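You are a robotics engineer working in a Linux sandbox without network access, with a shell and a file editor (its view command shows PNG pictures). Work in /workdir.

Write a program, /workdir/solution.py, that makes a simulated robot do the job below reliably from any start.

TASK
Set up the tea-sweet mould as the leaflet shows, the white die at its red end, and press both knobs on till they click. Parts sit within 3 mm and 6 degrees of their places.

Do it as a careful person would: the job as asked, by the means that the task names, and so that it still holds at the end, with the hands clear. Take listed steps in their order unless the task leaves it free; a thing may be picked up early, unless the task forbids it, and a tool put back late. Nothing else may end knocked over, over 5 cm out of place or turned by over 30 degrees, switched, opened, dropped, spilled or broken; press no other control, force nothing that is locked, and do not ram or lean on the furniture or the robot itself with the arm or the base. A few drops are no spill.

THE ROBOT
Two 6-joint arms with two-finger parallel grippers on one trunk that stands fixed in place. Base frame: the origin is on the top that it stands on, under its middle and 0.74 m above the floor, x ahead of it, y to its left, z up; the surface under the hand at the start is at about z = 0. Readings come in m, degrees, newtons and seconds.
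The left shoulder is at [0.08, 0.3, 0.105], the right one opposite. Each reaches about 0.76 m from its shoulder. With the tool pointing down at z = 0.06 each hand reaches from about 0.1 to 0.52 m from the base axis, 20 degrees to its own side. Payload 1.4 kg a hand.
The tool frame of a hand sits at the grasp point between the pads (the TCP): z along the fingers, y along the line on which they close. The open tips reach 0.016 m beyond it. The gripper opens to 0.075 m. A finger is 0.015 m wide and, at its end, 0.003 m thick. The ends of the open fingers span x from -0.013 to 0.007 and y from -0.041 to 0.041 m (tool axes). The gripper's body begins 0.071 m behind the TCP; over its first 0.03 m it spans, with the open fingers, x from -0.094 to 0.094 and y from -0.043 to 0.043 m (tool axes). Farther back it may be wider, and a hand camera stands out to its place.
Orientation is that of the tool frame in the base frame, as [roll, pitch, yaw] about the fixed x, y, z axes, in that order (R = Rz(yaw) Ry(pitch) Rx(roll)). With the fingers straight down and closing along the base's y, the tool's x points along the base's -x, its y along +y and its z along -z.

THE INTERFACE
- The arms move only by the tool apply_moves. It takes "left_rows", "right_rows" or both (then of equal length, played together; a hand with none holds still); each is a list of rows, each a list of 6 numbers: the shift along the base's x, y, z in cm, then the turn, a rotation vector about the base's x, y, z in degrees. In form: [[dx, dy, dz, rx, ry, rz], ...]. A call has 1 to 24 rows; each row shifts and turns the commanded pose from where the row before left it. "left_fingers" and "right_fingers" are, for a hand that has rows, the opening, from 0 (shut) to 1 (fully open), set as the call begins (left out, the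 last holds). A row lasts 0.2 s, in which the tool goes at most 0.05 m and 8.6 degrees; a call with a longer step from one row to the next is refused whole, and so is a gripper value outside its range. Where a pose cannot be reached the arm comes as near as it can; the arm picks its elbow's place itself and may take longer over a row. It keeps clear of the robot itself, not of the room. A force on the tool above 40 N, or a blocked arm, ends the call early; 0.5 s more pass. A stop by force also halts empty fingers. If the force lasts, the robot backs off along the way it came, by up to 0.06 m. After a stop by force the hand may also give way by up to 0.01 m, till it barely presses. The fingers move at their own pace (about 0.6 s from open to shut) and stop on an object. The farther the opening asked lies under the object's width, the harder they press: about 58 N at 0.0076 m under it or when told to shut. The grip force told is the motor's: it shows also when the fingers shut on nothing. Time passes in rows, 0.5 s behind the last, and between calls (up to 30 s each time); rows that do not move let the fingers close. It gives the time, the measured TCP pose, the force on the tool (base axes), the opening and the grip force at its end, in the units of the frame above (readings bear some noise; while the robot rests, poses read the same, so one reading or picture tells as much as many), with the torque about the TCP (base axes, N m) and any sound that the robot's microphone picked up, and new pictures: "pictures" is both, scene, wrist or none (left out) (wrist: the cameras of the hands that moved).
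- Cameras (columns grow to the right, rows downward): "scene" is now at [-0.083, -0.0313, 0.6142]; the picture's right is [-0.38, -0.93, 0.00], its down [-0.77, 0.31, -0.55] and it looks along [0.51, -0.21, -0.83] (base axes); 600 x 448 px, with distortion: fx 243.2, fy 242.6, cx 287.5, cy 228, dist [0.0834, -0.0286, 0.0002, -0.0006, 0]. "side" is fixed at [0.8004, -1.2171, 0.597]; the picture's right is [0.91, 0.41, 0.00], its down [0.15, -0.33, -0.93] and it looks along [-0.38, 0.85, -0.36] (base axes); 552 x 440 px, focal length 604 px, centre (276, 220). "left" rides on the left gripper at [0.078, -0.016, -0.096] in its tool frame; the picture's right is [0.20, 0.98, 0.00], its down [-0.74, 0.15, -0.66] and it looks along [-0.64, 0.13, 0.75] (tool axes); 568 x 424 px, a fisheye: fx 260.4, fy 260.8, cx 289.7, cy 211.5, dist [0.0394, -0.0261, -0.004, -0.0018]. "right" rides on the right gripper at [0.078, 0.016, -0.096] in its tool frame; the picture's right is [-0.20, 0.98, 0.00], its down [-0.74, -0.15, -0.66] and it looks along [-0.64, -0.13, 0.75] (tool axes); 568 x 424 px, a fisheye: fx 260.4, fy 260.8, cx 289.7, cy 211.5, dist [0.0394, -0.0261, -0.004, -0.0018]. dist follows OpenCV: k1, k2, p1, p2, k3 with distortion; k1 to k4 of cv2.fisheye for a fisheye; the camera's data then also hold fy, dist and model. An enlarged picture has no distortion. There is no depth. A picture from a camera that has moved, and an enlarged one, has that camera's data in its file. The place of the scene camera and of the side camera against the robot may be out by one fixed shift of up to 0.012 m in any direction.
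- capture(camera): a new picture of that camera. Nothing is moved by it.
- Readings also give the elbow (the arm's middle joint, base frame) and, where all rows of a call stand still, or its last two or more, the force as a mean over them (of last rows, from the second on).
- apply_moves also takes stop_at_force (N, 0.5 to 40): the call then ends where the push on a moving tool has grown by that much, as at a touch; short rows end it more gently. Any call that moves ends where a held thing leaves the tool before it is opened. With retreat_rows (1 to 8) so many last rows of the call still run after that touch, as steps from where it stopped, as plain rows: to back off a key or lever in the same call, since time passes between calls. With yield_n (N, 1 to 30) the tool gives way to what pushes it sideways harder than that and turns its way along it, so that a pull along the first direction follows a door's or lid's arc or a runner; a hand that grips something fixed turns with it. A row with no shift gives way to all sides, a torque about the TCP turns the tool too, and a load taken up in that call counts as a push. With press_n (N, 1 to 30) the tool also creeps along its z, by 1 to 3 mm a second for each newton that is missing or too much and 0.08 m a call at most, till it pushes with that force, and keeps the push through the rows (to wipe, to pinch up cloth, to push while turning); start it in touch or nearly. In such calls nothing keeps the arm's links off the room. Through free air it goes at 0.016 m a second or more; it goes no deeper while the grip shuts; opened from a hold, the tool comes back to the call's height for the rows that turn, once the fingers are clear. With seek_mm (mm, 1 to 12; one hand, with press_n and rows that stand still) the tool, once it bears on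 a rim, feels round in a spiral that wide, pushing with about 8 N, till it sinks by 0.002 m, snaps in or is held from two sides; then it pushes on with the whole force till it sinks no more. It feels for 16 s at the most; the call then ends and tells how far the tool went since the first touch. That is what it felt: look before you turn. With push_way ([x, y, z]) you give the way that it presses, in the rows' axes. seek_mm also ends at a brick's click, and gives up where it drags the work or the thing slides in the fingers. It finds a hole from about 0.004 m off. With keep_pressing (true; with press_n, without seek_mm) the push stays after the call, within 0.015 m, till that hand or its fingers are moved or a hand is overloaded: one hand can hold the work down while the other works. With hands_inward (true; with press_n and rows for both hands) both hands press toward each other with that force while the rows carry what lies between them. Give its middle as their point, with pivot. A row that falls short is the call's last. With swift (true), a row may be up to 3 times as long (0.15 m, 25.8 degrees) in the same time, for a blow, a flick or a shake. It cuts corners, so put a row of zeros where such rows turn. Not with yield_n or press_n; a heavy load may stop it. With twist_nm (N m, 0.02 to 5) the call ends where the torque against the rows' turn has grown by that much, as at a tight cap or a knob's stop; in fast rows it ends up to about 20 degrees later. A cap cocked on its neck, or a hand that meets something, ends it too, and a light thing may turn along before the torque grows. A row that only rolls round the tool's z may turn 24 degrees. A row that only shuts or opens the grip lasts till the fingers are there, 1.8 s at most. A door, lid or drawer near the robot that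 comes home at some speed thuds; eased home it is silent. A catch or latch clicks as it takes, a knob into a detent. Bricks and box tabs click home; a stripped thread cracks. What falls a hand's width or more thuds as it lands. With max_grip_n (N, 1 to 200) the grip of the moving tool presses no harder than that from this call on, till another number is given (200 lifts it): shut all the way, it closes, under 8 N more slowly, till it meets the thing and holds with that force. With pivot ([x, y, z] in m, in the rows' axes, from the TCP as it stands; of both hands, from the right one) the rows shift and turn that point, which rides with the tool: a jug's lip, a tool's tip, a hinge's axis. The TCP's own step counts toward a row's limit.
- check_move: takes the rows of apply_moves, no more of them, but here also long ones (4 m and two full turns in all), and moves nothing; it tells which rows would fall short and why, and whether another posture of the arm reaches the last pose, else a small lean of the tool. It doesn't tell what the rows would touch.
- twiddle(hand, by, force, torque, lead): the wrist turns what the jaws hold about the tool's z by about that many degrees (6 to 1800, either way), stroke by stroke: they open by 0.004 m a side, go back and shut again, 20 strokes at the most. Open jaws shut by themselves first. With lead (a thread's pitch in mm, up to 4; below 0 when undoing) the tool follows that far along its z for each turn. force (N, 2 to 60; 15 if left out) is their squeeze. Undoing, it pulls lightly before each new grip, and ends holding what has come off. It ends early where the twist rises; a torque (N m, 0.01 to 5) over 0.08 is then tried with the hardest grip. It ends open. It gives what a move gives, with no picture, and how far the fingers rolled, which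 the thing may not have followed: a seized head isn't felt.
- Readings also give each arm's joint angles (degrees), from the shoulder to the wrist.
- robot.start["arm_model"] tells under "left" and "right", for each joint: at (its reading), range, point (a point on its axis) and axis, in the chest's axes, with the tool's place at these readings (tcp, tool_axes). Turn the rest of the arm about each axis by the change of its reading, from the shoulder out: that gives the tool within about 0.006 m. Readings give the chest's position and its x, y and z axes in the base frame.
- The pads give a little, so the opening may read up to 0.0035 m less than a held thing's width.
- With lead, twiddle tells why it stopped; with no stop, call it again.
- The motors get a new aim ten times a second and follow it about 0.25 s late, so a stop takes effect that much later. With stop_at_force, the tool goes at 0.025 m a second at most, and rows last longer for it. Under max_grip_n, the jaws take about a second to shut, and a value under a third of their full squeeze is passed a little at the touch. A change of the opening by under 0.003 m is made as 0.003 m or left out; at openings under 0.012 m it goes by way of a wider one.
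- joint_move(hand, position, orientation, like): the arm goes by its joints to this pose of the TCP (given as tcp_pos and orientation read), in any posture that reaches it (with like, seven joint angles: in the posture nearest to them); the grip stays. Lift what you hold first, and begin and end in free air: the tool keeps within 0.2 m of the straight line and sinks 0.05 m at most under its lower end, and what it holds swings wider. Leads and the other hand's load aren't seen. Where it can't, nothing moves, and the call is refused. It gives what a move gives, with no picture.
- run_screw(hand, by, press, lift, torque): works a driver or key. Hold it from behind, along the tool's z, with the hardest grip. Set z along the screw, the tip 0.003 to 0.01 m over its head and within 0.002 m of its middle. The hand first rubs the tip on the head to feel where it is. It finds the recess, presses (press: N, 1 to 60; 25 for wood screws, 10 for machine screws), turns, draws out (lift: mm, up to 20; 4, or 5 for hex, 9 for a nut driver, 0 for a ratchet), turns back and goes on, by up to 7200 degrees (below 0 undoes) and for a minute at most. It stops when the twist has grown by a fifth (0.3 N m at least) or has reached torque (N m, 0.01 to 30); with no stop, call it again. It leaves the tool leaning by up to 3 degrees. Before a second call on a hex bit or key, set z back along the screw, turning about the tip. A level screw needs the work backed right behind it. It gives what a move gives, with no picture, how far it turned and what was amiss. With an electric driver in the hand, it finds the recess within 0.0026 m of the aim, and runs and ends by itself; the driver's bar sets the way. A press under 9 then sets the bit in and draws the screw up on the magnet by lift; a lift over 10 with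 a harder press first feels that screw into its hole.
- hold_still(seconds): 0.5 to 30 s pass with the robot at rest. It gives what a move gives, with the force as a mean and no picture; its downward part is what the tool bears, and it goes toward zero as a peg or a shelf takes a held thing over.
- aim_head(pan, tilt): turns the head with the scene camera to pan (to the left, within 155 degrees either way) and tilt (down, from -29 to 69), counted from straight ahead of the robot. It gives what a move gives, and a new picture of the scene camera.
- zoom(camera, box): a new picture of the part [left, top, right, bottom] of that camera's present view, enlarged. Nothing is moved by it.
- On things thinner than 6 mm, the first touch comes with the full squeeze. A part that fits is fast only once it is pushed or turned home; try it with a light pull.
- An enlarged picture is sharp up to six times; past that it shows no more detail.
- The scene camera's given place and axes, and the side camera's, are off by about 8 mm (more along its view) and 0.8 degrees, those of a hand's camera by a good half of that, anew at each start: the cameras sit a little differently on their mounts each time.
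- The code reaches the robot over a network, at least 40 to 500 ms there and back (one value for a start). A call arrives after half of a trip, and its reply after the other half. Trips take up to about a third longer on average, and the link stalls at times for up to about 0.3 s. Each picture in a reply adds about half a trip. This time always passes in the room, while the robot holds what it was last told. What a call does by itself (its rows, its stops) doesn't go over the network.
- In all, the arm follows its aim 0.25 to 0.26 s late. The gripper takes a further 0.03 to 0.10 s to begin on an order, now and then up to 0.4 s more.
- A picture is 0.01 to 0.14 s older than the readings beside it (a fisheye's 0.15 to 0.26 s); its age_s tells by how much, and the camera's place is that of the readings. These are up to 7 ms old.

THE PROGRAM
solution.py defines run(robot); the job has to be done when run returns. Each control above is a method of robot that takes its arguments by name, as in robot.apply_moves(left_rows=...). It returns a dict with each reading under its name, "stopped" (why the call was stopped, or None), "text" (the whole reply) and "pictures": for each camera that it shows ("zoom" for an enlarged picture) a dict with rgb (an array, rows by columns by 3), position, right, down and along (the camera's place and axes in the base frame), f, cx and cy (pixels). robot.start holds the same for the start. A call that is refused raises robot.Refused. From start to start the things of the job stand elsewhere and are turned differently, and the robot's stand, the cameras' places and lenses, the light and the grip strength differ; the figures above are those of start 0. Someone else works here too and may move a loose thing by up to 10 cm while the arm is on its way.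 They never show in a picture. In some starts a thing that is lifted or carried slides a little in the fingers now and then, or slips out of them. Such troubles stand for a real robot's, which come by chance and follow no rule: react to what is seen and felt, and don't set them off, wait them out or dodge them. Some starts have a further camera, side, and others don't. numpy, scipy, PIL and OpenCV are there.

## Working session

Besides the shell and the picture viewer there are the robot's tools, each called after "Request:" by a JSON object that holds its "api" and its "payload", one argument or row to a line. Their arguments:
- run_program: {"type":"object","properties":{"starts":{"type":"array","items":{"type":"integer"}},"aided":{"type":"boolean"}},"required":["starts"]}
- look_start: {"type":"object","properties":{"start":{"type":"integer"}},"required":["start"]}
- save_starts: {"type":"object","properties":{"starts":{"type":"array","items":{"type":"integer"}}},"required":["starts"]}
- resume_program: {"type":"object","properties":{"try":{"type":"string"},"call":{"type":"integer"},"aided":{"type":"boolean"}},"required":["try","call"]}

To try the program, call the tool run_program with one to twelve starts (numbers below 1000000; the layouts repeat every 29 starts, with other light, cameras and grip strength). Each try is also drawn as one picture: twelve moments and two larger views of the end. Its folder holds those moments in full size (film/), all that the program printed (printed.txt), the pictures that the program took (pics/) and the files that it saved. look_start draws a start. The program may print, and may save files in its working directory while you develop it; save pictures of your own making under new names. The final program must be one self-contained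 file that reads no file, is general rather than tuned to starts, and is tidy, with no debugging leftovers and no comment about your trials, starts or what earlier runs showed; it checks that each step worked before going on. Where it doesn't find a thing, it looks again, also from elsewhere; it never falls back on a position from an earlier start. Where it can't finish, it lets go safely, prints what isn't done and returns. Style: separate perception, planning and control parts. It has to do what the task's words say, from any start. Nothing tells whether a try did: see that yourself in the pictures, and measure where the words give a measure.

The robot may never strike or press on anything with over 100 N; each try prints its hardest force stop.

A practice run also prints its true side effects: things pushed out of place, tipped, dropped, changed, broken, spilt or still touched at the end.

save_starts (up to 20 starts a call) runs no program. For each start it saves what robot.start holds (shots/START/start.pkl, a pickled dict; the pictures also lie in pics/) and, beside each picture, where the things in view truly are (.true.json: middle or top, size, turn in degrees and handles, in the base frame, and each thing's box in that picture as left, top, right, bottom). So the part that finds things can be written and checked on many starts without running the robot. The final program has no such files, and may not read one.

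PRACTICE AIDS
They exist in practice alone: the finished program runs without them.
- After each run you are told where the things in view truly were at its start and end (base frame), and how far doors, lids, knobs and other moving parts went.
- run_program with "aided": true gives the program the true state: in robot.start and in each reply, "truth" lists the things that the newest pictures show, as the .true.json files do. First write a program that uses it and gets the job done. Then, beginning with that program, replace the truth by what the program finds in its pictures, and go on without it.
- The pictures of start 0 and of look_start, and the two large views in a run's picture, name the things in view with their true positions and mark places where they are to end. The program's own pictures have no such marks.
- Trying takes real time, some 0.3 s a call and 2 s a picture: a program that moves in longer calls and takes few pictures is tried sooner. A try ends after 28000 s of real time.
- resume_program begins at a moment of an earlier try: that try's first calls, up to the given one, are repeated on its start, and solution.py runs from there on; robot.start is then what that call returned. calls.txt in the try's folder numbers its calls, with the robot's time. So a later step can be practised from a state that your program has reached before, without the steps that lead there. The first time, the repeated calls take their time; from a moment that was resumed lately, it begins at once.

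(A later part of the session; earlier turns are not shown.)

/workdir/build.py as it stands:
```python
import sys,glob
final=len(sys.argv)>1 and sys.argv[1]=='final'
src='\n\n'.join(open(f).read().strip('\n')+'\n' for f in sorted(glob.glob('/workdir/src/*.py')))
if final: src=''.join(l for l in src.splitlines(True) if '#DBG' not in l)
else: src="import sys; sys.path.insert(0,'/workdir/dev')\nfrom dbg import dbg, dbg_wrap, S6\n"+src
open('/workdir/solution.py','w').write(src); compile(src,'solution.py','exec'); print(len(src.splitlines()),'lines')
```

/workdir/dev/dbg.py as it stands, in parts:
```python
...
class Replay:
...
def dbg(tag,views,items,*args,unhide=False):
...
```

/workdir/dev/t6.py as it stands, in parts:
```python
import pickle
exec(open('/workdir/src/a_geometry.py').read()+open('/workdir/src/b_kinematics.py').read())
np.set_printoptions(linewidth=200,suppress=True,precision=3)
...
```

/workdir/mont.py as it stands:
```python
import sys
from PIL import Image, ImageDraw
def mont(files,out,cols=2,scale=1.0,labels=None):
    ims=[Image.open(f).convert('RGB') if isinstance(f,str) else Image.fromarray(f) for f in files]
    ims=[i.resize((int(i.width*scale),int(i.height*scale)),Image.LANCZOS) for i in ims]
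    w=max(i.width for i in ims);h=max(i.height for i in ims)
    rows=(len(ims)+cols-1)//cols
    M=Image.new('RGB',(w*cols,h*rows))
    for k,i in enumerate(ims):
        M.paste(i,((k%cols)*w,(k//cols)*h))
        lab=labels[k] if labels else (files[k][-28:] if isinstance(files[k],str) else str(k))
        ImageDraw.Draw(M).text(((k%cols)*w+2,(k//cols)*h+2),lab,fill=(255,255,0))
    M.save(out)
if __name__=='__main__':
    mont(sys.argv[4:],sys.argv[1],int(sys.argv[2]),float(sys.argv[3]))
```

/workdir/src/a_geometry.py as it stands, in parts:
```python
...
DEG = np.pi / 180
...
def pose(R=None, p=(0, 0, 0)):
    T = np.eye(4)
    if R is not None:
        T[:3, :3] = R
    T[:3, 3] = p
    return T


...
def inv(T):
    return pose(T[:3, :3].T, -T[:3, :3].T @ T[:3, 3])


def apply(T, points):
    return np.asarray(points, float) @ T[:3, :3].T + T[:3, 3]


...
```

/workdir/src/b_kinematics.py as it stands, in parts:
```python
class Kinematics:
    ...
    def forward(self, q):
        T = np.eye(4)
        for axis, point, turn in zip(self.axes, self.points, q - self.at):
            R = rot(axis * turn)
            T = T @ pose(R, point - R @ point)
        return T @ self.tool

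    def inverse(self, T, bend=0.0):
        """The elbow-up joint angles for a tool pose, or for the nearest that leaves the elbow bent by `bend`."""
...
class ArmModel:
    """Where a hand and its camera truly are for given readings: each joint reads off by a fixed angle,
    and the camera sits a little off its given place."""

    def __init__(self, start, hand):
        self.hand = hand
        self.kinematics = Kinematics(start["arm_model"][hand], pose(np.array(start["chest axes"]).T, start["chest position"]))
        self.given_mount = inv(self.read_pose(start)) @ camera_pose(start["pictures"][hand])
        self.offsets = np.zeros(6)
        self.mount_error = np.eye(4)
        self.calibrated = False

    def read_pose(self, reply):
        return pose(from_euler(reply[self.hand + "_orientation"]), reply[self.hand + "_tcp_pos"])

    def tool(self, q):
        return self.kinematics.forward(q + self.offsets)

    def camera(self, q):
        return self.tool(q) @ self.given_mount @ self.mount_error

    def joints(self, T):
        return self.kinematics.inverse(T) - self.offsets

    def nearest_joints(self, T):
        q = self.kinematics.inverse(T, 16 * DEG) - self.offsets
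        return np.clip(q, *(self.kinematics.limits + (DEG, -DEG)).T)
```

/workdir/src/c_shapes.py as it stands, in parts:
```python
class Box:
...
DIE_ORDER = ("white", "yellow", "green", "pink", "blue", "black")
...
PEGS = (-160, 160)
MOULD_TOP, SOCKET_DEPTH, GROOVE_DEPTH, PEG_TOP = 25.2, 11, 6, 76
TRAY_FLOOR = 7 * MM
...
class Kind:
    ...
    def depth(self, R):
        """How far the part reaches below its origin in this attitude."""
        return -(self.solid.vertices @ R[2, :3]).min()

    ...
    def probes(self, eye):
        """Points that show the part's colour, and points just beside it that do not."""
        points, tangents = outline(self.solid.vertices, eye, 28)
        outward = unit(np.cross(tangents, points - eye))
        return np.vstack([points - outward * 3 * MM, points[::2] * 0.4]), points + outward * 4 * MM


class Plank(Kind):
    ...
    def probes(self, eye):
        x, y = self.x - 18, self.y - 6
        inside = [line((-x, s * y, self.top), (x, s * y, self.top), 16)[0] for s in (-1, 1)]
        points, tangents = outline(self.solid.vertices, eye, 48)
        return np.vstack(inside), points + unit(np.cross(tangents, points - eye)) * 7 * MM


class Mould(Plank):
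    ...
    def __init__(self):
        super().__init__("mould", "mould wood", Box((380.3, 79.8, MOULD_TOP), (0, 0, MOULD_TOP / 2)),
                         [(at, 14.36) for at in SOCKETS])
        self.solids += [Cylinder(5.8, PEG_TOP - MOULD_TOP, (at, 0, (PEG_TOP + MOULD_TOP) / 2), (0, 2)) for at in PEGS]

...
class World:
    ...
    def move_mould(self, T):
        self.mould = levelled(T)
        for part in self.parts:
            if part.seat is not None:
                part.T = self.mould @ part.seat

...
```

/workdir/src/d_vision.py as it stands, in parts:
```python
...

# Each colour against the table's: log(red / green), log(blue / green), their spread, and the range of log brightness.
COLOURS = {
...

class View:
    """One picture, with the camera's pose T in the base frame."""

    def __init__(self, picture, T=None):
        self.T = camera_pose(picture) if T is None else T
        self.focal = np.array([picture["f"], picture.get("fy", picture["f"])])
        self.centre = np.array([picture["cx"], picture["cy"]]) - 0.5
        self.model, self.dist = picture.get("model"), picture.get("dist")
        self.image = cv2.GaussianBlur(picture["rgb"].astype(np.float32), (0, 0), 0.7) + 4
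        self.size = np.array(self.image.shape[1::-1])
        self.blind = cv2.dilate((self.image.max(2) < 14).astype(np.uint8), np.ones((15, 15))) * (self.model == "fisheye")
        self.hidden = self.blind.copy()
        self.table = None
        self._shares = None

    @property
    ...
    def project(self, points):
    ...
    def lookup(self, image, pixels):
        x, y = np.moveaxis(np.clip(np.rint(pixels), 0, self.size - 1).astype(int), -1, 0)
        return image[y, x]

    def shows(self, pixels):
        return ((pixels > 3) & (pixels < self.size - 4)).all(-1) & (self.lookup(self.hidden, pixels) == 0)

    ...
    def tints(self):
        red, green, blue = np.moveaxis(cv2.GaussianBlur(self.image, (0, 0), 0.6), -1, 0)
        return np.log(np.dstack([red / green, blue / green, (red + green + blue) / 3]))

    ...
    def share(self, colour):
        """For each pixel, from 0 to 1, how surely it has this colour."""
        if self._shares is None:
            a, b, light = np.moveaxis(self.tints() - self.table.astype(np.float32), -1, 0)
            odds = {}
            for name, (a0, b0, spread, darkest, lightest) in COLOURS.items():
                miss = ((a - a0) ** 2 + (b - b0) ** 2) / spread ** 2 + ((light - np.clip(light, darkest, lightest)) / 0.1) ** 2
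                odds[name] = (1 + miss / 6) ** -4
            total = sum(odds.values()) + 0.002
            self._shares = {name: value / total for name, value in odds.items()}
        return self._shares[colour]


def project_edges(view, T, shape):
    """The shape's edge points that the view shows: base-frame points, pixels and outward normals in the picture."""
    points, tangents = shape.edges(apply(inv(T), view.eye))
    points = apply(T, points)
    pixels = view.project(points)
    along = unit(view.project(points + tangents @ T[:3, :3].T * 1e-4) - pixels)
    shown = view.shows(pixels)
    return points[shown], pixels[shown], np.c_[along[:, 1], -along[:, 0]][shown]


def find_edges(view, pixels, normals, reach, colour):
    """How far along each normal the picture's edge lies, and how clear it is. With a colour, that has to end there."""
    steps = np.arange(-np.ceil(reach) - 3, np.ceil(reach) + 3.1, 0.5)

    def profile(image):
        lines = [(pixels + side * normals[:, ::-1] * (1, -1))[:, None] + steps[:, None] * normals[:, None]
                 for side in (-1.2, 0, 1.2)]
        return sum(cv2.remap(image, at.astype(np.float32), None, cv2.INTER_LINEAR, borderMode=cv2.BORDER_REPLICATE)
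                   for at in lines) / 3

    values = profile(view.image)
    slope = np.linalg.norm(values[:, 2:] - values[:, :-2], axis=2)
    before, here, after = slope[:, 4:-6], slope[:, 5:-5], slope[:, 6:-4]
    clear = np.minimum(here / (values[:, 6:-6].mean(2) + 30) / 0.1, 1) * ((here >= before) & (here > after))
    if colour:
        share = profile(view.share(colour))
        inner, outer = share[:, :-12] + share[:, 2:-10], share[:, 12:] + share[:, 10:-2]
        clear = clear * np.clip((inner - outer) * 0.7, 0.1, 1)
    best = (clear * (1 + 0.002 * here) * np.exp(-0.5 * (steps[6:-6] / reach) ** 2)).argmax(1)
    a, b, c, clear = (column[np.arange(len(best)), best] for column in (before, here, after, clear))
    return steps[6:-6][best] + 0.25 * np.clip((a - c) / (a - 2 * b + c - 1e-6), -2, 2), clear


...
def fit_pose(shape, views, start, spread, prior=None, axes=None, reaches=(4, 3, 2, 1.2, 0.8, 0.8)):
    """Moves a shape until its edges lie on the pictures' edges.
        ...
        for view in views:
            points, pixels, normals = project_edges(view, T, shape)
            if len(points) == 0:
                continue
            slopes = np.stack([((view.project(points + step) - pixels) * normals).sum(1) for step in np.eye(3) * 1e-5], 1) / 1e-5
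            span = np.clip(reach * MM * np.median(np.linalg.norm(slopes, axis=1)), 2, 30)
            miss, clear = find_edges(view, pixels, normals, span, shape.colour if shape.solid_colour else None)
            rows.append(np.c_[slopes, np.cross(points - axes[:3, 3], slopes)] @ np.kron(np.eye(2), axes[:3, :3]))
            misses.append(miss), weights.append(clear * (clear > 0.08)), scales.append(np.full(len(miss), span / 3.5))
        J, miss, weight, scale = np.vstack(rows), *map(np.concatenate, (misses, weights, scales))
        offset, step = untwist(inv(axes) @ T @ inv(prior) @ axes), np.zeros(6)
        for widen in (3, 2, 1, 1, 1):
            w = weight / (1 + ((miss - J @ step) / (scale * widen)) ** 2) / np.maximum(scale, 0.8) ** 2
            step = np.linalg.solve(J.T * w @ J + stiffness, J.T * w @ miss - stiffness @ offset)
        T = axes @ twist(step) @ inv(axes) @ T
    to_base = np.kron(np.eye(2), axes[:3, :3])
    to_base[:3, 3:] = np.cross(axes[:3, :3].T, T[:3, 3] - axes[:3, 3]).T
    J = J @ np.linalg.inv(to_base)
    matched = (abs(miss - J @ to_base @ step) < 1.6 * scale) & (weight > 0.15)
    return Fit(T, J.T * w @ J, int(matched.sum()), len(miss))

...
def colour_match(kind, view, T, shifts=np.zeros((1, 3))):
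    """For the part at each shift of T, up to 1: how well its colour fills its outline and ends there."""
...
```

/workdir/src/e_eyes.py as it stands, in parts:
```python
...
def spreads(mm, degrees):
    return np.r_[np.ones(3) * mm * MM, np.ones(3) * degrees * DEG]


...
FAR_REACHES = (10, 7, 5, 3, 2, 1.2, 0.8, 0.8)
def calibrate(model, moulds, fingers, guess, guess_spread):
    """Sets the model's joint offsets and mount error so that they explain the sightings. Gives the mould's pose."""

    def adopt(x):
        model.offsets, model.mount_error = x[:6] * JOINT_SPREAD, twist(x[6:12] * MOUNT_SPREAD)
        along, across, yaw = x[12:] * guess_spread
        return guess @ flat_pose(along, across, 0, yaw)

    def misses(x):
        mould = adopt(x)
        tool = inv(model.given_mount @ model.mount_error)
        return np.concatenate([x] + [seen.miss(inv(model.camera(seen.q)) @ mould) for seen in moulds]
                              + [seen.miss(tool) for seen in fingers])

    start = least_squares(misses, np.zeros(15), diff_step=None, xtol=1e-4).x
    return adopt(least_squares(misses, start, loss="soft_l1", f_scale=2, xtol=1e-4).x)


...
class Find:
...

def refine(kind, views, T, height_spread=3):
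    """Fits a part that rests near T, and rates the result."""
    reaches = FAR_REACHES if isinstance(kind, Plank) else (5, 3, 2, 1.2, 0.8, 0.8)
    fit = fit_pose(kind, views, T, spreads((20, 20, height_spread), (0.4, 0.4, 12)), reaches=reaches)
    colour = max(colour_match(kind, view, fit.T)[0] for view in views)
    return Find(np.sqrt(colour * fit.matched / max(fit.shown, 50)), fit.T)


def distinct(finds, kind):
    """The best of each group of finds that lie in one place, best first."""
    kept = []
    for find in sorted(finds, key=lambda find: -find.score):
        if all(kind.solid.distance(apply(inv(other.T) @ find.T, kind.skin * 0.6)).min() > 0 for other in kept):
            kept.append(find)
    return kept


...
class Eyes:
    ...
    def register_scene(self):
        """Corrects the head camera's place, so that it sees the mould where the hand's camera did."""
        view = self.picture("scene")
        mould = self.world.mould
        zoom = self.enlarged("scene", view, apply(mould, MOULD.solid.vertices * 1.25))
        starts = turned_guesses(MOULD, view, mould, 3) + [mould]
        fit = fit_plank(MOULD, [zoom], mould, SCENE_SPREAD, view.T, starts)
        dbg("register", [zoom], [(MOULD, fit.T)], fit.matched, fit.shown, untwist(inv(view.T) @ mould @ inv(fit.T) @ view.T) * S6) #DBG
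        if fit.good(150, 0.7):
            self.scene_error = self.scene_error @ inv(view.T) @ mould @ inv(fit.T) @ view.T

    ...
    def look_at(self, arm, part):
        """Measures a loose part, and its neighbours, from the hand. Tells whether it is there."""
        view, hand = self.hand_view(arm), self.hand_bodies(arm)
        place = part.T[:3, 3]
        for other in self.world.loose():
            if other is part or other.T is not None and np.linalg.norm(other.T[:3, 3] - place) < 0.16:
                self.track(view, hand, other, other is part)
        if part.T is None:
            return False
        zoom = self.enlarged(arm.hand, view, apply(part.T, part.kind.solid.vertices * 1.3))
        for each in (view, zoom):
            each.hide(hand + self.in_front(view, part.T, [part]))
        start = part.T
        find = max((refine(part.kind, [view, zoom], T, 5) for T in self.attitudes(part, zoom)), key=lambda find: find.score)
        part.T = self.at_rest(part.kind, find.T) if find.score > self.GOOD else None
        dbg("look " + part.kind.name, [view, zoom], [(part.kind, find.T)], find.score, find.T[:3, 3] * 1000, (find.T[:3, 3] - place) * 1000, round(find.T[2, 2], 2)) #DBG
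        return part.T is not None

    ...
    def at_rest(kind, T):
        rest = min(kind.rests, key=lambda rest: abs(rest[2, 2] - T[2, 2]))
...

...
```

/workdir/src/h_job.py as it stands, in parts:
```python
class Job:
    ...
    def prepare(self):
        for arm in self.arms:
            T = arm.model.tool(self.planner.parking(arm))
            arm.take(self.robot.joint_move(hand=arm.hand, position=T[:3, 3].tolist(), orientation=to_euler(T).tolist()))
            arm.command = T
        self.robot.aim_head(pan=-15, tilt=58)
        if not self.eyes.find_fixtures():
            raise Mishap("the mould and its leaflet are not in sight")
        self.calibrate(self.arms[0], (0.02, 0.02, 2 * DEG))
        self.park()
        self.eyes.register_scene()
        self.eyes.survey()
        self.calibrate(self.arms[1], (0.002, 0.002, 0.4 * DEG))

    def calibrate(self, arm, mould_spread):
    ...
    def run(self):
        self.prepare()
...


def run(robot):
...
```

View /workdir/v/a.png

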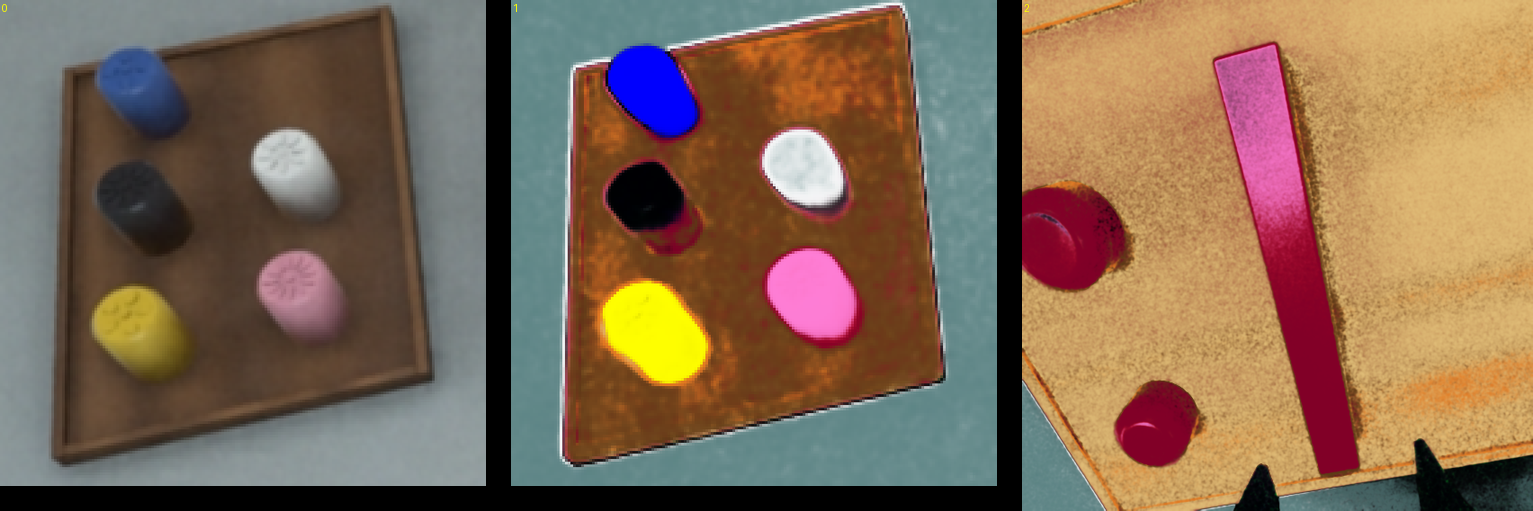

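```bash
cd /workdir && python - <<'E'
p='src/d_vision.py'; s=open(p).read()
i=s.index('# Each colour against'); j=s.index('class View')
s=s[:i]+'''# The shades of each colour against the table's: log(red / green), log(blue / green), their spread, and the
# range of log brightness. The further shades are those of shadow, sheen and mirrored wood.
COLOURS = {
    "white": [(0.06, -0.02, 0.03, -0.5, 0.8), (0.14, -0.08, 0.035, -0.8, -0.1)],
    "black": [(0.06, 0.04, 0.06, -4.0, -0.65), (0.2, -0.08, 0.06, -4.0, -1.4), (0.33, -0.25, 0.08, -4.0, -1.75)],
    "blue": [(-0.30, 0.46, 0.16, -1.8, 0.2)],
    "green": [(-0.28, -0.26, 0.11, -1.4, 0.3)],
    "pink": [(0.40, 0.09, 0.08, -0.6, 0.5), (0.5, 0.02, 0.06, -1.0, -0.3)],
    "yellow": [(0.20, -0.95, 0.15, -1.2, 0.4)],
    "rosewood": [(0.56, -0.19, 0.09, -2.5, -0.8), (0.7, -0.42, 0.09, -2.6, -1.5), (0.42, -0.08, 0.05, -1.4, -0.7),
                 (0.31, -0.03, 0.04, -1.0, -0.5), (0.22, 0.0, 0.035, -0.7, -0.1)],
    "table": [(0.0, 0.0, 0.028, -0.7, 0.3)],
    "tray wood": [(0.35, -0.30, 0.05, -1.6, -0.55), (0.26, -0.2, 0.04, -1.1, -0.4)],
    "mould wood": [(0.34, -0.44, 0.06, -1.3, 0.3)],
    "light wood": [(0.22, -0.37, 0.06, -1.1, 0.4)],
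    "red": [(1.1, -0.05, 0.25, -0.9, 0.2)],
}
PART_COLOURS = (*DIE_ORDER, "rosewood")


'''+s[j:]
i=s.index('        if self._shares is None:'); j=s.index('def project_edges')
s=s[:i]+'''        if self._odds is None:
            a, b, light = np.moveaxis(self.tints() - self.table.astype(np.float32), -1, 0)

            def odds(a0, b0, spread, darkest, lightest):
                miss = ((a - a0) ** 2 + (b - b0) ** 2) / spread ** 2 + ((light - np.clip(light, darkest, lightest)) / 0.1) ** 2
                return np.square(np.square(6 / (6 + miss)))

            self._odds = {name: np.max([odds(*shade) for shade in shades], axis=0) for name, shades in COLOURS.items()}
        if colour not in self._shares:
            rivals = sum(odds * (0.3 if name in PART_COLOURS and colour in PART_COLOURS else 1)
                         for name, odds in self._odds.items() if name != colour)
            self._shares[colour] = self._odds[colour] / (self._odds[colour] + rivals + 0.002)
        return self._shares[colour]


'''+s[j:]
s=s.replace("        self._shares = None\n","        self._odds, self._shares = None, {}\n")
s=s.replace("clear = clear * np.clip((inner - outer) * 0.7, 0.1, 1)","clear = clear * np.clip((inner - outer) * 0.7 + 0.3, 0.15, 1)")
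s=s.replace("misses.append(miss), weights.append(clear * (clear > 0.08)), scales.append(np.full(len(miss), span / 3.5))",
"misses.append(miss), weights.append(clear * (clear > 0.08)), scales.append(np.full(len(miss), span / 3.5))")
s=s.replace("/ np.maximum(scale, 0.8) ** 2","/ np.maximum(scale * 2, 0.8) ** 2")
open(p,'w').write(s)
p='src/e_eyes.py'; s=open(p).read()
i=s.index('def refine('); j=s.index('def distinct')
s=s[:i]+'''def floor_under(kind, view, T):
    """The height of what a part stands on: the table, or else a tray."""
    if isinstance(kind, Plank):
        return 0.0
    beside = view.project(apply(T, kind.probes(apply(inv(T), view.eye))[1]))
    shown = view.shows(beside)
    return 0.0 if view.lookup(view.share("table"), beside[shown]).sum() > 0.35 * shown.sum() else TRAY_FLOOR


def refine(kind, views, T):
    """Fits a part that rests near T, and rates the result."""
    eye, height = views[0].eye, floor_under(kind, views[0], T) + kind.depth(T)
    T = pose(T[:3, :3], eye + (T[:3, 3] - eye) * (height - eye[2]) / (T[2, 3] - eye[2]))
    reaches = FAR_REACHES if isinstance(kind, Plank) else (6, 4, 3, 2, 1.2, 0.8)
    fit = fit_pose(kind, views, T, spreads((20, 20, 0.5), (0.3, 0.3, 12)), reaches=reaches)
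    colour = max(colour_match(kind, view, fit.T)[0] for view in views)
    return Find(np.sqrt(colour * fit.matched / max(fit.shown, 50)), fit.T)


'''+s[j:]
s=s.replace("refine(part.kind, [view, zoom], T, 5)","refine(part.kind, [view, zoom], T)")
open(p,'w').write(s)
E
cat > dev/rp.py <<'E'
exec(open('/workdir/dev/env.py').read())
import shutil; shutil.rmtree('/workdir/v/dbg',ignore_errors=True)
try: run(Replay(sys.argv[1]))
except End: pass
E
time python dev/rp.py 008_start0 | grep -v calibration: | cut -c1-220
```

```text
[4 0s] fixtures: 388 402 [1.3675377, 14.659324]
[18 0s] calibrated: 6 6 [ 0.29 -0.08  0.6   1.65  0.68 -1.17] [-0.93  1.82  7.37  0.05 -0.1  -0.55] [ 263.18 -151.05] -93.58
[21 0s] register: 397 402 [ 8.57  7.94 17.18 -0.39  0.9  -0.04]
[28 0s] survey board: [(0.89, 361.0, -144.0, 10.0, 1), (0.37, 457.0, 512.0, 10.0, 1), (0.34, 374.0, -519.0, 10.0, 1)]
[28 0s] survey stick: [(0.92, 511.0, -444.0, 11.0, 1), (0.87, 332.0, -449.0, 18.0, 1), (0.29, 262.0, -472.0, 18.0, 1)]
[28 0s] survey knob: [(0.86, 265.0, -419.0, 20.0, 1), (0.85, 268.0, -483.0, 20.0, 1), (0.42, 719.0, -561.0, 20.0, 0), (0.39, 620.0, -791.0, 20.0, 0)]
[28 0s] survey white die: [(0.77, 325.0, 131.0, 26.0, 1), (0.38, 540.0, -345.0, 14.0, 0), (0.38, 707.0, -400.0, 21.0, 0), (0.32, 127.0, -386.0, 19.0, 1)]
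[28 0s] survey yellow die: [(0.89, 264.0, 195.0, 26.0, 1), (0.39, 287.0, 18.0, 27.0, 1), (0.38, 262.0, -329.0, 26.0, 1)]
[28 0s] survey green die: [(0.74, 457.0, 49.0, 19.0, 1)]
[28 0s] survey pink die: [(0.8, 264.0, 131.0, 26.0, 1)]
[28 0s] survey blue die: [(0.75, 389.0, 195.0, 26.0, 1), (0.44, 3.0, -2.0, 27.0, 1), (0.34, -19.0, -36.0, 21.0, 0)]
[28 0s] survey black die: [(0.73, 326.0, 196.0, 26.0, 1), (0.49, 726.0, -437.0, 21.0, 0), (0.49, 69.0, -220.0, 14.0, 0), (0.41, 302.0, -685.0, 14.0, 0)]
[28 0s] survey:
[41 0s] calibrated: 6 6 [ 1.02  0.39 -0.08 -2.2  -0.19 -0.89] [ 1.51 -1.35  0.28  0.05 -0.25 -0.04] [ 274.4  -154.38] -94.9
[41 0s] plan stick: right 2.6 [-38.01  19.67 102.35  55.83  89.17  50.45] tilt 0.0 [19.   0.  14.5] None
[46 0s] track knob: 0.59 1.65
[46 0s] track knob: 0.57 0.76
[47 0s] look stick: 0.86 [ 330.06 -450.26   17.45] [-1.63 -1.19 -0.41] 1.0
[47 0s] plan stick: right 2.03 [-38.27  19.51 102.64  55.68  89.33  50.45] tilt 0.0 [19.   0.  14.5] None
real	0m8.520s
user	0m8.574s
sys	0m0.260s
```

```bash
cd /workdir && python - <<'E'
p='src/b_kinematics.py'; s=open(p).read()
s=s.replace('''    and the camera sits a little off its given place."""''','''    and the arm and its camera sit a little off their given places."""''')
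s=s.replace('''        self.mount_error = np.eye(4)
        self.calibrated = False
''','''        self.mount_error = np.eye(4)
        self.stand = np.eye(4)
''')
s=s.replace("return self.kinematics.forward(q + self.offsets)","return self.stand @ self.kinematics.forward(q + self.offsets)")
s=s.replace("return self.kinematics.inverse(T) - self.offsets","return self.kinematics.inverse(inv(self.stand) @ T) - self.offsets")
s=s.replace("self.kinematics.inverse(T, 16 * DEG)","self.kinematics.inverse(inv(self.stand) @ T, 16 * DEG)")
open(p,'w').write(s)
p='src/e_eyes.py'; s=open(p).read()
s=s.replace("least_squares(misses, np.zeros(15), diff_step=None, xtol=1e-4)","least_squares(misses, np.zeros(15), xtol=1e-4)")
open(p,'w').write(s)
p='src/h_job.py'; s=open(p).read()
s=s.replace('''        self.calibrate(self.arms[1], (0.002, 0.002, 0.4 * DEG))
''','''        mould = self.world.mould
        self.calibrate(self.arms[1], (0.006, 0.006, 0.8 * DEG))
        self.arms[1].model.stand = mould @ inv(self.world.mould)
        self.world.move_mould(mould)
''')
open(p,'w').write(s)
E
python build.py
```

```text
1479 lines
```

Request:
{"api": "run_program", "payload": {
  "starts": [0]
}}

```text
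start 0: the program crashed; ended at 227 s after 114 calls; force stops 0; side effects: none; picture: runs/009_start0/film.png
truly, at the start (base frame, m): sweet mould base middle [0.27, -0.15, 0.038], turned -94.0 degrees; rest stick middle [0.519, -0.445, 0.011], turned -50.0 degrees; rest stick middle [0.339, -0.449, 0.018], turned 2.0 degrees; white flower die middle [0.337, 0.134, 0.027], turned -91.0 degrees; yellow flower die middle [0.276, 0.199, 0.027], turned -91.0 degrees; green flower die middle [0.467, 0.05, 0.02], turned -44.0 degrees; pink flower die middle [0.275, 0.135, 0.027], turned -91.0 degrees; blue flower die middle [0.4, 0.197, 0.027], turned -91.0 degrees; black flower die middle [0.338, 0.198, 0.027], turned -91.0 degrees; six-hole board middle [0.37, -0.143, 0.01], turned -90.0 degrees; wooden knob middle [0.273, -0.42, 0.02], turned -88.0 degrees; wooden knob middle [0.275, -0.484, 0.02], turned -88.0 degrees; fittings tray middle [0.329, -0.449, 0.006], turned -88.0 degrees; die tray middle [0.337, 0.166, 0.006], turned -91.0 degrees
truly, at the end (base frame, m): sweet mould base middle [0.27, -0.15, 0.038], turned -94.0 degrees; rest stick middle [0.262, -0.284, 0.033], turned 86.0 degrees; rest stick middle [0.28, -0.015, 0.033], turned 86.0 degrees; white flower die middle [0.337, 0.134, 0.027], turned -91.0 degrees; yellow flower die middle [0.276, 0.199, 0.027], turned -91.0 degrees; green flower die middle [0.467, 0.05, 0.02], turned -44.0 degrees; pink flower die middle [0.275, 0.135, 0.027], turned -91.0 degrees; blue flower die middle [0.4, 0.197, 0.027], turned -91.0 degrees; black flower die middle [0.338, 0.198, 0.027], turned -91.0 degrees; six-hole board middle [0.37, -0.143, 0.01], turned -90.0 degrees; wooden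 knob middle [0.273, -0.42, 0.02], turned -88.0 degrees; wooden knob middle [0.275, -0.484, 0.02], turned -88.0 degrees; die tray middle [0.337, 0.166, 0.006], turned -91.0 degrees; fittings tray middle [0.329, -0.449, 0.006], turned -88.0 degrees; tea-sweet mould leaflet middle [0.622, -0.144, 0.133], turned -90.0 degrees
s] settle: [-0.02 -1.4   3.53] [-0.14 -0.63  0.29 -0.28  0.04 -0.01]
[85 164s] settle: [-1.69  0.7  -0.72] [-0.06 -0.13  0.38  0.02 -0.08 -0.07]
[86 166s] grip: 14.8 58.0 [-1.59  0.9  -0.82]
[90 173s] inspect stick: (111, 120) [ 1.22 -0.51  6.86  0.93 -0.41  0.21] (243, 270) [-0.13 -4.63  0.96 -0.64 -0.19  0.21]
[90 173s] aim: [ 4.6   1.   20.74 -0.2  -1.74 -1.04]
[92 179s] settle: [ 1.44  0.1  -0.43] [-0.03  0.38 -0.36  0.03 -0.11 -0.24]
[93 184s] settle: [ 0.93  0.39 -0.84] [ 0.01  0.21 -0.08 -0.17 -0.08  0.09]
[95 184s] inspect stick: (103, 117) [ 0.54  0.66 -3.38  0.6  -1.26  0.07] (236, 259) [-0.19  0.31  0.33  0.01  0.07 -0.1 ]
[95 184s] aim: [ 1.7   0.74 11.36 -0.6  -1.29  0.09]
[96 189s] settle: [ 0.61 -0.62  0.72] [-0.08 -0.28  0.01 -0.1   0.12  0.  ]
[97 194s] settle: [-0.56  0.55 -0.18] [ 0.11  0.19 -0.05  0.17  0.01  0.17]
[99 194s] inspect stick: (109, 118) [-0.05  0.18 -0.28  0.35  0.15  0.09] (238, 262) [ 0.22  0.28  0.08 -0.01 -0.05 -0.12]
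[99 194s] aim: [-0.6   0.75  9.58 -0.39  0.45  0.09]
[100 199s] settle: [-0.05 -0.2  -1.16] [-0.06  0.21  0.08 -0.14 -0.   -0.03]
[101 203s] settle: [-0.35  0.47  0.  ] [ 0.14 -0.11  0.12 -0.06  0.02 -0.04]
[103 203s] inspect stick: (114, 118) [-0.17  0.    0.1   0.24  0.31  0.17] (240, 264) [-0.07 -0.59 -0.07 -0.03 -0.01  0.09]
[103 203s] aim: [ 0.05  0.25  9.51 -0.26  0.23  0.  ]
[104 209s] pushed: [ 0.38 -0.63 -0.82  0.13 -0.36 -0.01] [0.6, 0.7, 0.6]
[109 215s] check stick: (158, 161) (320, 362) [ 0.31  0.66 -0.72  1.59 -0.48  0.18] [0.9]
[109 215s] plan white die: left 2.12 [ 31.11  15.66 105.17  51.46  88.56  -8.67] tilt 10.0 [-1.74  0.   12.47] None
[113 226s] track white die: 0.56 4.67
[113 226s] track pink die: 0.6 5.17
[113 226s] track blue die: 0.72 2.34
[113 226s] track black die: 0.54 3.41
[114 226s] look white die: 0.54 [323.93 135.68  25.86] [-1.03  4.47 -0.59] 1.0
Traceback (most recent call last):
  File "solution.py", line 1479, in run
    Job(robot).run()
    ~~~~~~~~~~~~~~^^
  File "solution.py", line 1473, in run
    self.do(step)
    ~~~~~~~^^^^^^
  File "solution.py", line 1465, in do
    plan = self.pick(part, step)
  File "solution.py", line 1395, in pick
    raise Mishap(f"the {part.kind.name} is not where it was")
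<run_path>.Mishap: the white die is not where it was
```

```bash
cd /workdir && sed -n 28,62p runs/009_start0/printed.txt | cut -c1-200; python mont.py v/a.png 1 1 runs/009_start0/dbg/{103,109,114}*
```

```text
[46 79s] track knob: 0.57 1.54
[46 79s] track knob: 0.61 1.0
[47 79s] look stick: 0.86 [ 330.24 -449.89   17.42] [-1.35 -1.13 -0.44] 1.0
[47 79s] plan stick: right 2.01 [-38.22  19.49 102.68  55.66  89.29  50.48] tilt 0.0 [19.   0.  14.5] None
[51 90s] settle: [-1.05  0.09 -0.96] [-0.09  0.1   0.12  0.04  0.05  0.1 ]
[52 92s] grip: 14.8 57.5 [-1.05 -0.01 -0.96]
[56 98s] inspect stick: (84, 121) [ 0.44 -0.27  3.29  0.57 -2.87 -0.37] (368, 399) [-0.01 -0.44  1.43 -0.08  0.1   0.13]
[56 98s] aim: [ 2.29  2.03 22.94 -0.01 -3.47 -0.09]
[58 105s] settle: [ 0.39  0.69 -0.3 ] [ 0.06 -0.05  0.1  -0.28  0.1   0.15]
[59 109s] settle: [-0.3   0.3   0.13] [ 0.05 -0.06  0.06 -0.09 -0.05 -0.16]
[61 109s] inspect stick: (86, 119) [ 0.18  0.11  0.13  0.21 -0.67 -0.08] (342, 386) [ 0.52 -1.07  0.46 -0.05  0.03 -0.09]
[61 109s] aim: [ 0.53  0.8   8.73 -0.13 -0.75  0.38]
[62 114s] settle: [-0.06 -0.59  0.37] [-0.01  0.1  -0.22  0.33  0.1  -0.17]
[63 119s] settle: [-0.07  0.59 -0.69] [ 0.1  -0.01  0.14 -0.23  0.12  0.25]
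[65 119s] inspect stick: (90, 119) [ 0.09 -0.06  0.27  0.22 -0.3   0.06] (342, 389) [ 0.4   0.78  0.14  0.03  0.02 -0.01]
[65 119s] aim: [-0.85  0.93  8.21 -0.26 -0.43 -0.19]
[66 124s] settle: [-1.04 -0.25 -0.  ] [ 0.07 -0.09  0.16  0.03 -0.03 -0.11]
[67 129s] settle: [0.05 0.28 0.09] [-0.05  0.15 -0.2   0.14 -0.18 -0.13]
[69 129s] inspect stick: (95, 119) [-0.15  0.09 -0.18  0.12  0.44  0.12] (349, 398) [-0.27  0.09 -0.16 -0.01 -0.01 -0.06]
[69 129s] aim: [-0.22  0.08 10.16 -0.06  0.63  0.03]
[70 135s] pushed: [-0.32 -0.39 -1.45  0.13 -0.07  0.23] [-1.6, -2.3, -0.7]
[75 140s] check stick: (135, 164) (462, 483) [ 0.18  0.14 -0.6   0.15 -0.27 -0.3 ] [0.89]
[75 140s] plan stick: right 4.64 [-30.3   36.27  82.82  53.41  75.28 112.06] tilt -15.0 [21.59  0.   15.38] None
[80 149s] look stick: 0.83 [ 509.02 -447.53   10.78] [-1.88 -3.16 -0.09] 1.0
[80 149s] plan stick: right 4.0 [-30.82  36.38  82.67  53.62  75.19 111.4 ] tilt -15.0 [21.59  0.   15.38] None
[84 159s] settle: [-0.02 -1.4   3.53] [-0.14 -0.63  0.29 -0.28  0.04 -0.01]
[85 164s] settle: [-1.69  0.7  -0.72] [-0.06 -0.13  0.38  0.02 -0.08 -0.07]
[86 166s] grip: 14.8 58.0 [-1.59  0.9  -0.82]
[90 173s] inspect stick: (111, 120) [ 1.22 -0.51  6.86  0.93 -0.41  0.21] (243, 270) [-0.13 -4.63  0.96 -0.64 -0.19  0.21]
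[90 173s] aim: [ 4.6   1.   20.74 -0.2  -1.74 -1.04]
[92 179s] settle: [ 1.44  0.1  -0.43] [-0.03  0.38 -0.36  0.03 -0.11 -0.24]
[93 184s] settle: [ 0.93  0.39 -0.84] [ 0.01  0.21 -0.08 -0.17 -0.08  0.09]
[95 184s] inspect stick: (103, 117) [ 0.54  0.66 -3.38  0.6  -1.26  0.07] (236, 259) [-0.19  0.31  0.33  0.01  0.07 -0.1 ]
[95 184s] aim: [ 1.7   0.74 11.36 -0.6  -1.29  0.09]
[96 189s] settle: [ 0.61 -0.62  0.72] [-0.08 -0.28  0.01 -0.1   0.12  0.  ]
```

View /workdir/v/a.png

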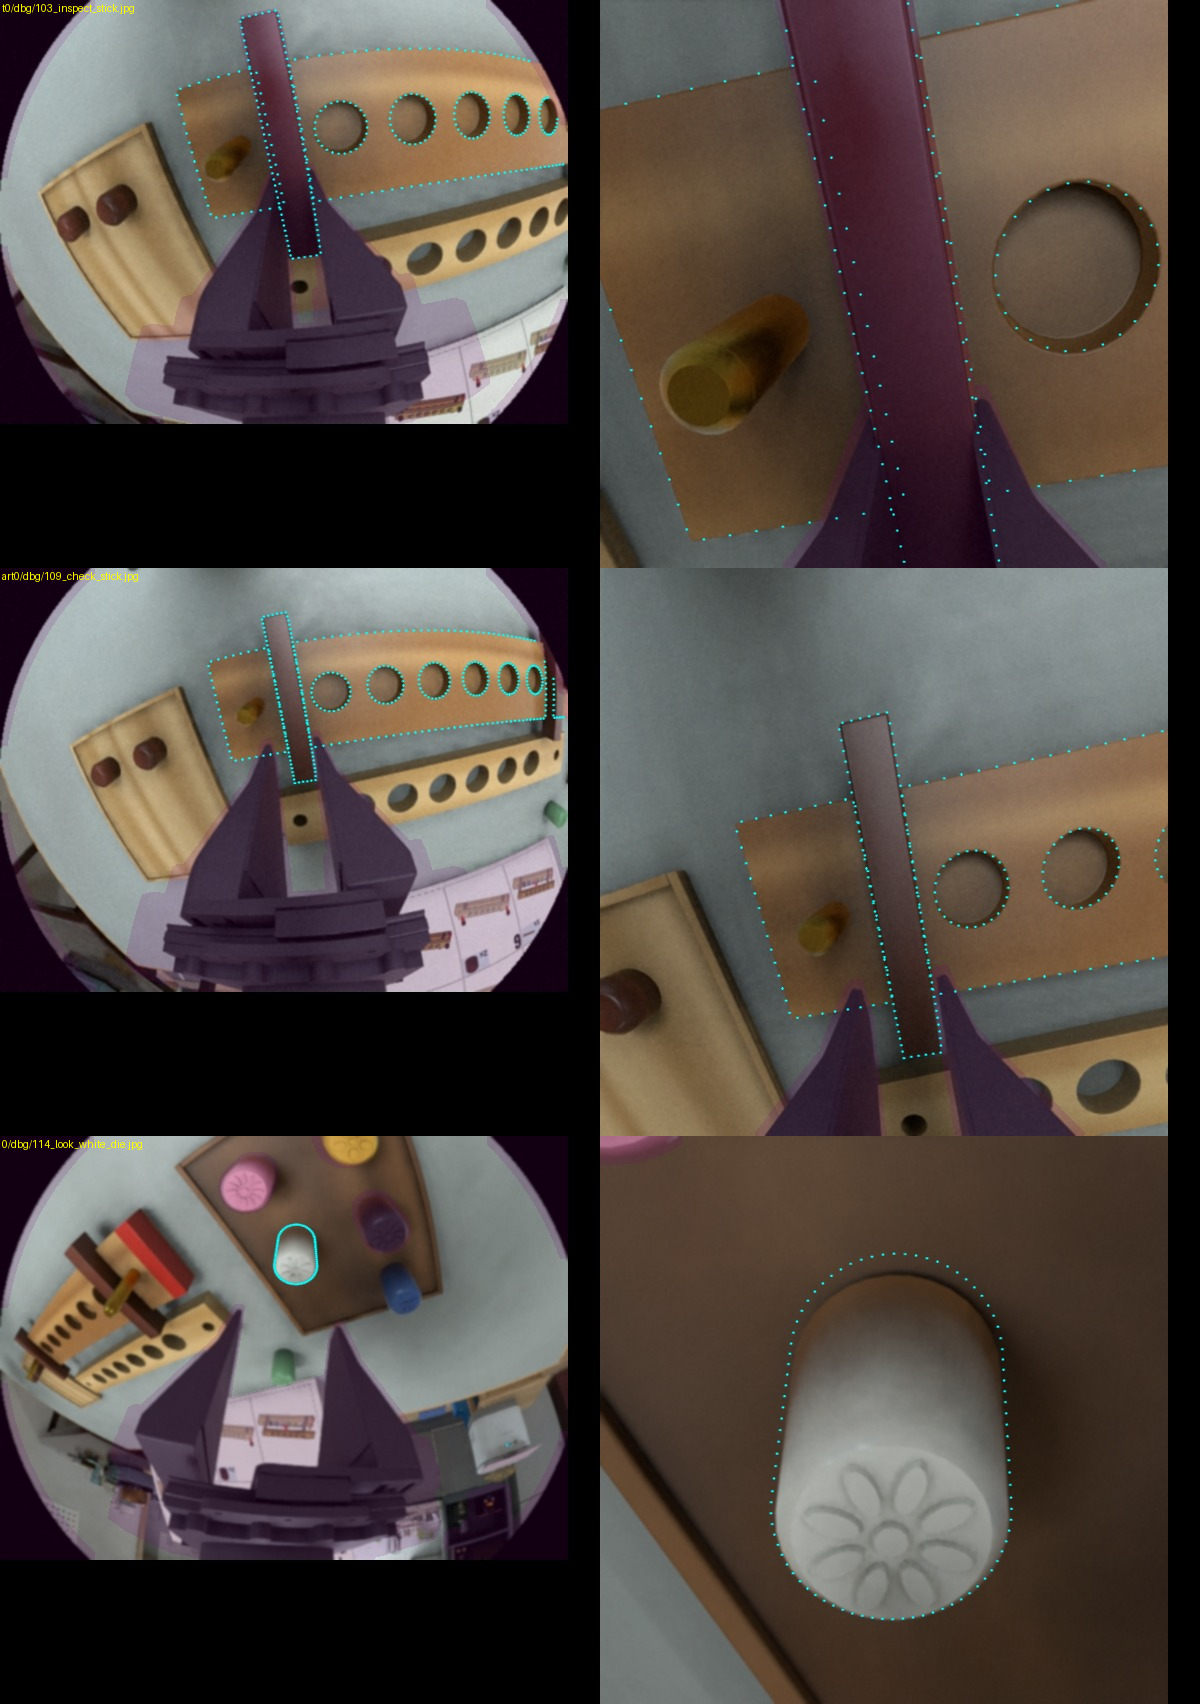

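```bash
cd /workdir
python - <<'E'
p='src/c_shapes.py'; s=open(p).read()
s=s.replace("MOULD_TOP, SOCKET_DEPTH, GROOVE_DEPTH, PEG_TOP = 25.2, 11, 6, 76","MOULD_TOP, SOCKET_DEPTH, GROOVE_DEPTH, PEG_TOP = 28, 11, 6, 76")
s=s.replace("Box((380.3, 79.8, MOULD_TOP), (0, 0, MOULD_TOP / 2))","Box((380.3, 79.8, 25.2), (0, 0, MOULD_TOP - 12.6))")
open(p,'w').write(s)
p='src/e_eyes.py'; s=open(p).read()
s=s.replace("part.T = self.at_rest(part.kind, find.T) if find.score > self.GOOD else None","part.T = self.at_rest(part.kind, find.T) if find.score > 0.4 else None")
open(p,'w').write(s)
E
python build.py
```

```text
1479 lines
```

Request:
{"api": "run_program", "payload": {
  "starts": [0]
}}

```text
start 0: the program crashed; ended at 141 s after 75 calls; force stops 0; side effects: none; picture: runs/010_start0/film.png
truly, at the start (base frame, m): sweet mould base middle [0.27, -0.15, 0.038], turned -94.0 degrees; rest stick middle [0.519, -0.445, 0.011], turned -50.0 degrees; rest stick middle [0.339, -0.449, 0.018], turned 2.0 degrees; white flower die middle [0.337, 0.134, 0.027], turned -91.0 degrees; yellow flower die middle [0.276, 0.199, 0.027], turned -91.0 degrees; green flower die middle [0.467, 0.05, 0.02], turned -44.0 degrees; pink flower die middle [0.275, 0.135, 0.027], turned -91.0 degrees; blue flower die middle [0.4, 0.197, 0.027], turned -91.0 degrees; black flower die middle [0.338, 0.198, 0.027], turned -91.0 degrees; six-hole board middle [0.37, -0.143, 0.01], turned -90.0 degrees; wooden knob middle [0.273, -0.42, 0.02], turned -88.0 degrees; wooden knob middle [0.275, -0.484, 0.02], turned -88.0 degrees; fittings tray middle [0.329, -0.449, 0.006], turned -88.0 degrees; die tray middle [0.337, 0.166, 0.006], turned -91.0 degrees
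truly, at the end (base frame, m): sweet mould base middle [0.27, -0.15, 0.038], turned -94.0 degrees; rest stick middle [0.527, -0.543, 0.011], turned -50.0 degrees; rest stick middle [0.28, -0.015, 0.033], turned 86.0 degrees; white flower die middle [0.337, 0.134, 0.027], turned -91.0 degrees; yellow flower die middle [0.276, 0.199, 0.027], turned -91.0 degrees; green flower die middle [0.467, 0.05, 0.02], turned -44.0 degrees; pink flower die middle [0.275, 0.135, 0.027], turned -91.0 degrees; blue flower die middle [0.4, 0.197, 0.027], turned -91.0 degrees; black flower die middle [0.338, 0.198, 0.027], turned -91.0 degrees; six-hole board middle [0.37, -0.143, 0.01], turned -90.0 degrees; wooden knob middle [0.273, -0.42, 0.02], turned -88.0 degrees; wooden knob middle [0.275, -0.484, 0.02], turned -88.0 degrees; fittings tray middle [0.329, -0.449, 0.006], turned -88.0 degrees; tea-sweet mould leaflet middle [0.628, -0.14, 0.133], turned -88.0 degrees; die tray middle [0.337, 0.166, 0.006], turned -91.0 degrees
75 388 [-0.55  0.13 -0.06 -0.15  0.16  0.11]
[40 66s] calibration: 378 412 [ 0.21  3.86  1.32 -0.11 -0.1   0.29]
[40 66s] calibrated: 6 6 [ 0.53  0.94 -1.35 -1.65 -0.22 -1.25] [ 1.34 -1.09  0.28  0.17 -0.18 -0.04] [ 279.68 -154.46] -94.73
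[40 66s] plan stick: right 2.57 [-38.11  20.15 102.33  55.38  89.2   50.49] tilt 0.0 [19.   0.  14.5] None
[45 77s] track knob: 0.66 1.14
[45 77s] track knob: 0.7 2.02
[46 77s] look stick: 0.84 [ 330.35 -450.07   17.89] [-2.88  0.94  0.01] 1.0
[46 77s] plan stick: right 1.99 [-38.22  19.53 103.15  55.17  89.34  50.49] tilt 0.0 [19.   0.  14.5] None
[50 88s] settle: [ 0.73 -0.22 -0.62] [ 0.02  0.09  0.02 -0.23 -0.04  0.01]
[51 89s] grip: 14.8 57.9 [ 0.73  0.08 -0.62]
[55 96s] inspect stick: (86, 120) [-0.13 -0.3   1.87  0.42 -1.75 -0.43] (364, 391) [-0.49  0.12  1.2  -0.17  0.2   0.16]
[55 96s] aim: [ 2.25  0.99 24.58  0.06 -2.34 -0.24]
[57 102s] settle: [ 0.66 -0.53 -0.54] [-0.08  0.    0.1  -0.12  0.12  0.03]
[58 107s] settle: [ 0.56 -0.92 -1.3 ] [-0.15  0.17  0.07 -0.04  0.03 -0.13]
[60 107s] inspect stick: (100, 118) [ 0.16  0.22 -0.71  0.12 -0.91 -0.08] (359, 388) [ 1.01  0.18  0.58 -0.03 -0.03 -0.19]
[60 107s] aim: [ 0.07  0.22  8.14 -0.26 -0.83  0.25]
[61 113s] pushed: [ 0.94  0.37 -0.18  0.27 -0.02  0.3 ] [-0.4, -0.4, 0.1]
[66 118s] check stick: (134, 165) (447, 482) [ 0.88  0.16 -0.76  0.18 -0.61 -0.31] [0.9]
[66 118s] plan stick: right 4.3 [-14.33  56.21  43.34  72.4   81.31 -52.52] tilt 10.0 [25.26  0.   15.47] None
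[70 126s] look stick: 0.88 [ 514.93 -446.02   10.85] [2.03 0.66 0.04] 1.0
[70 126s] plan stick: right 4.04 [-14.22  57.    41.85  73.08  81.27 -52.41] tilt 10.0 [25.26  0.   15.47] None
[73 135s] settle: [-1.16  2.22 -0.94] [ 0.21  0.23 -0.22  0.49  0.03  0.25]
[74 140s] settle: [ 1.14 -0.52  4.9 ] [-0.06 -0.21 -0.73  0.45 -0.12 -0.15]
[75 141s] grip: 0.0 44.2 [ 1.54 -0.42  4.  ]
Traceback (most recent call last):
  File "solution.py", line 1479, in run
    Job(robot).run()
    ~~~~~~~~~~~~~~^^
  File "solution.py", line 1473, in run
    self.do(step)
    ~~~~~~~^^^^^^
  File "solution.py", line 1465, in do
    plan = self.pick(part, step)
  File "solution.py", line 1404, in pick
    raise Mishap(f"the fingers missed the {part.kind.name}")
<run_path>.Mishap: the fingers missed the stick
```

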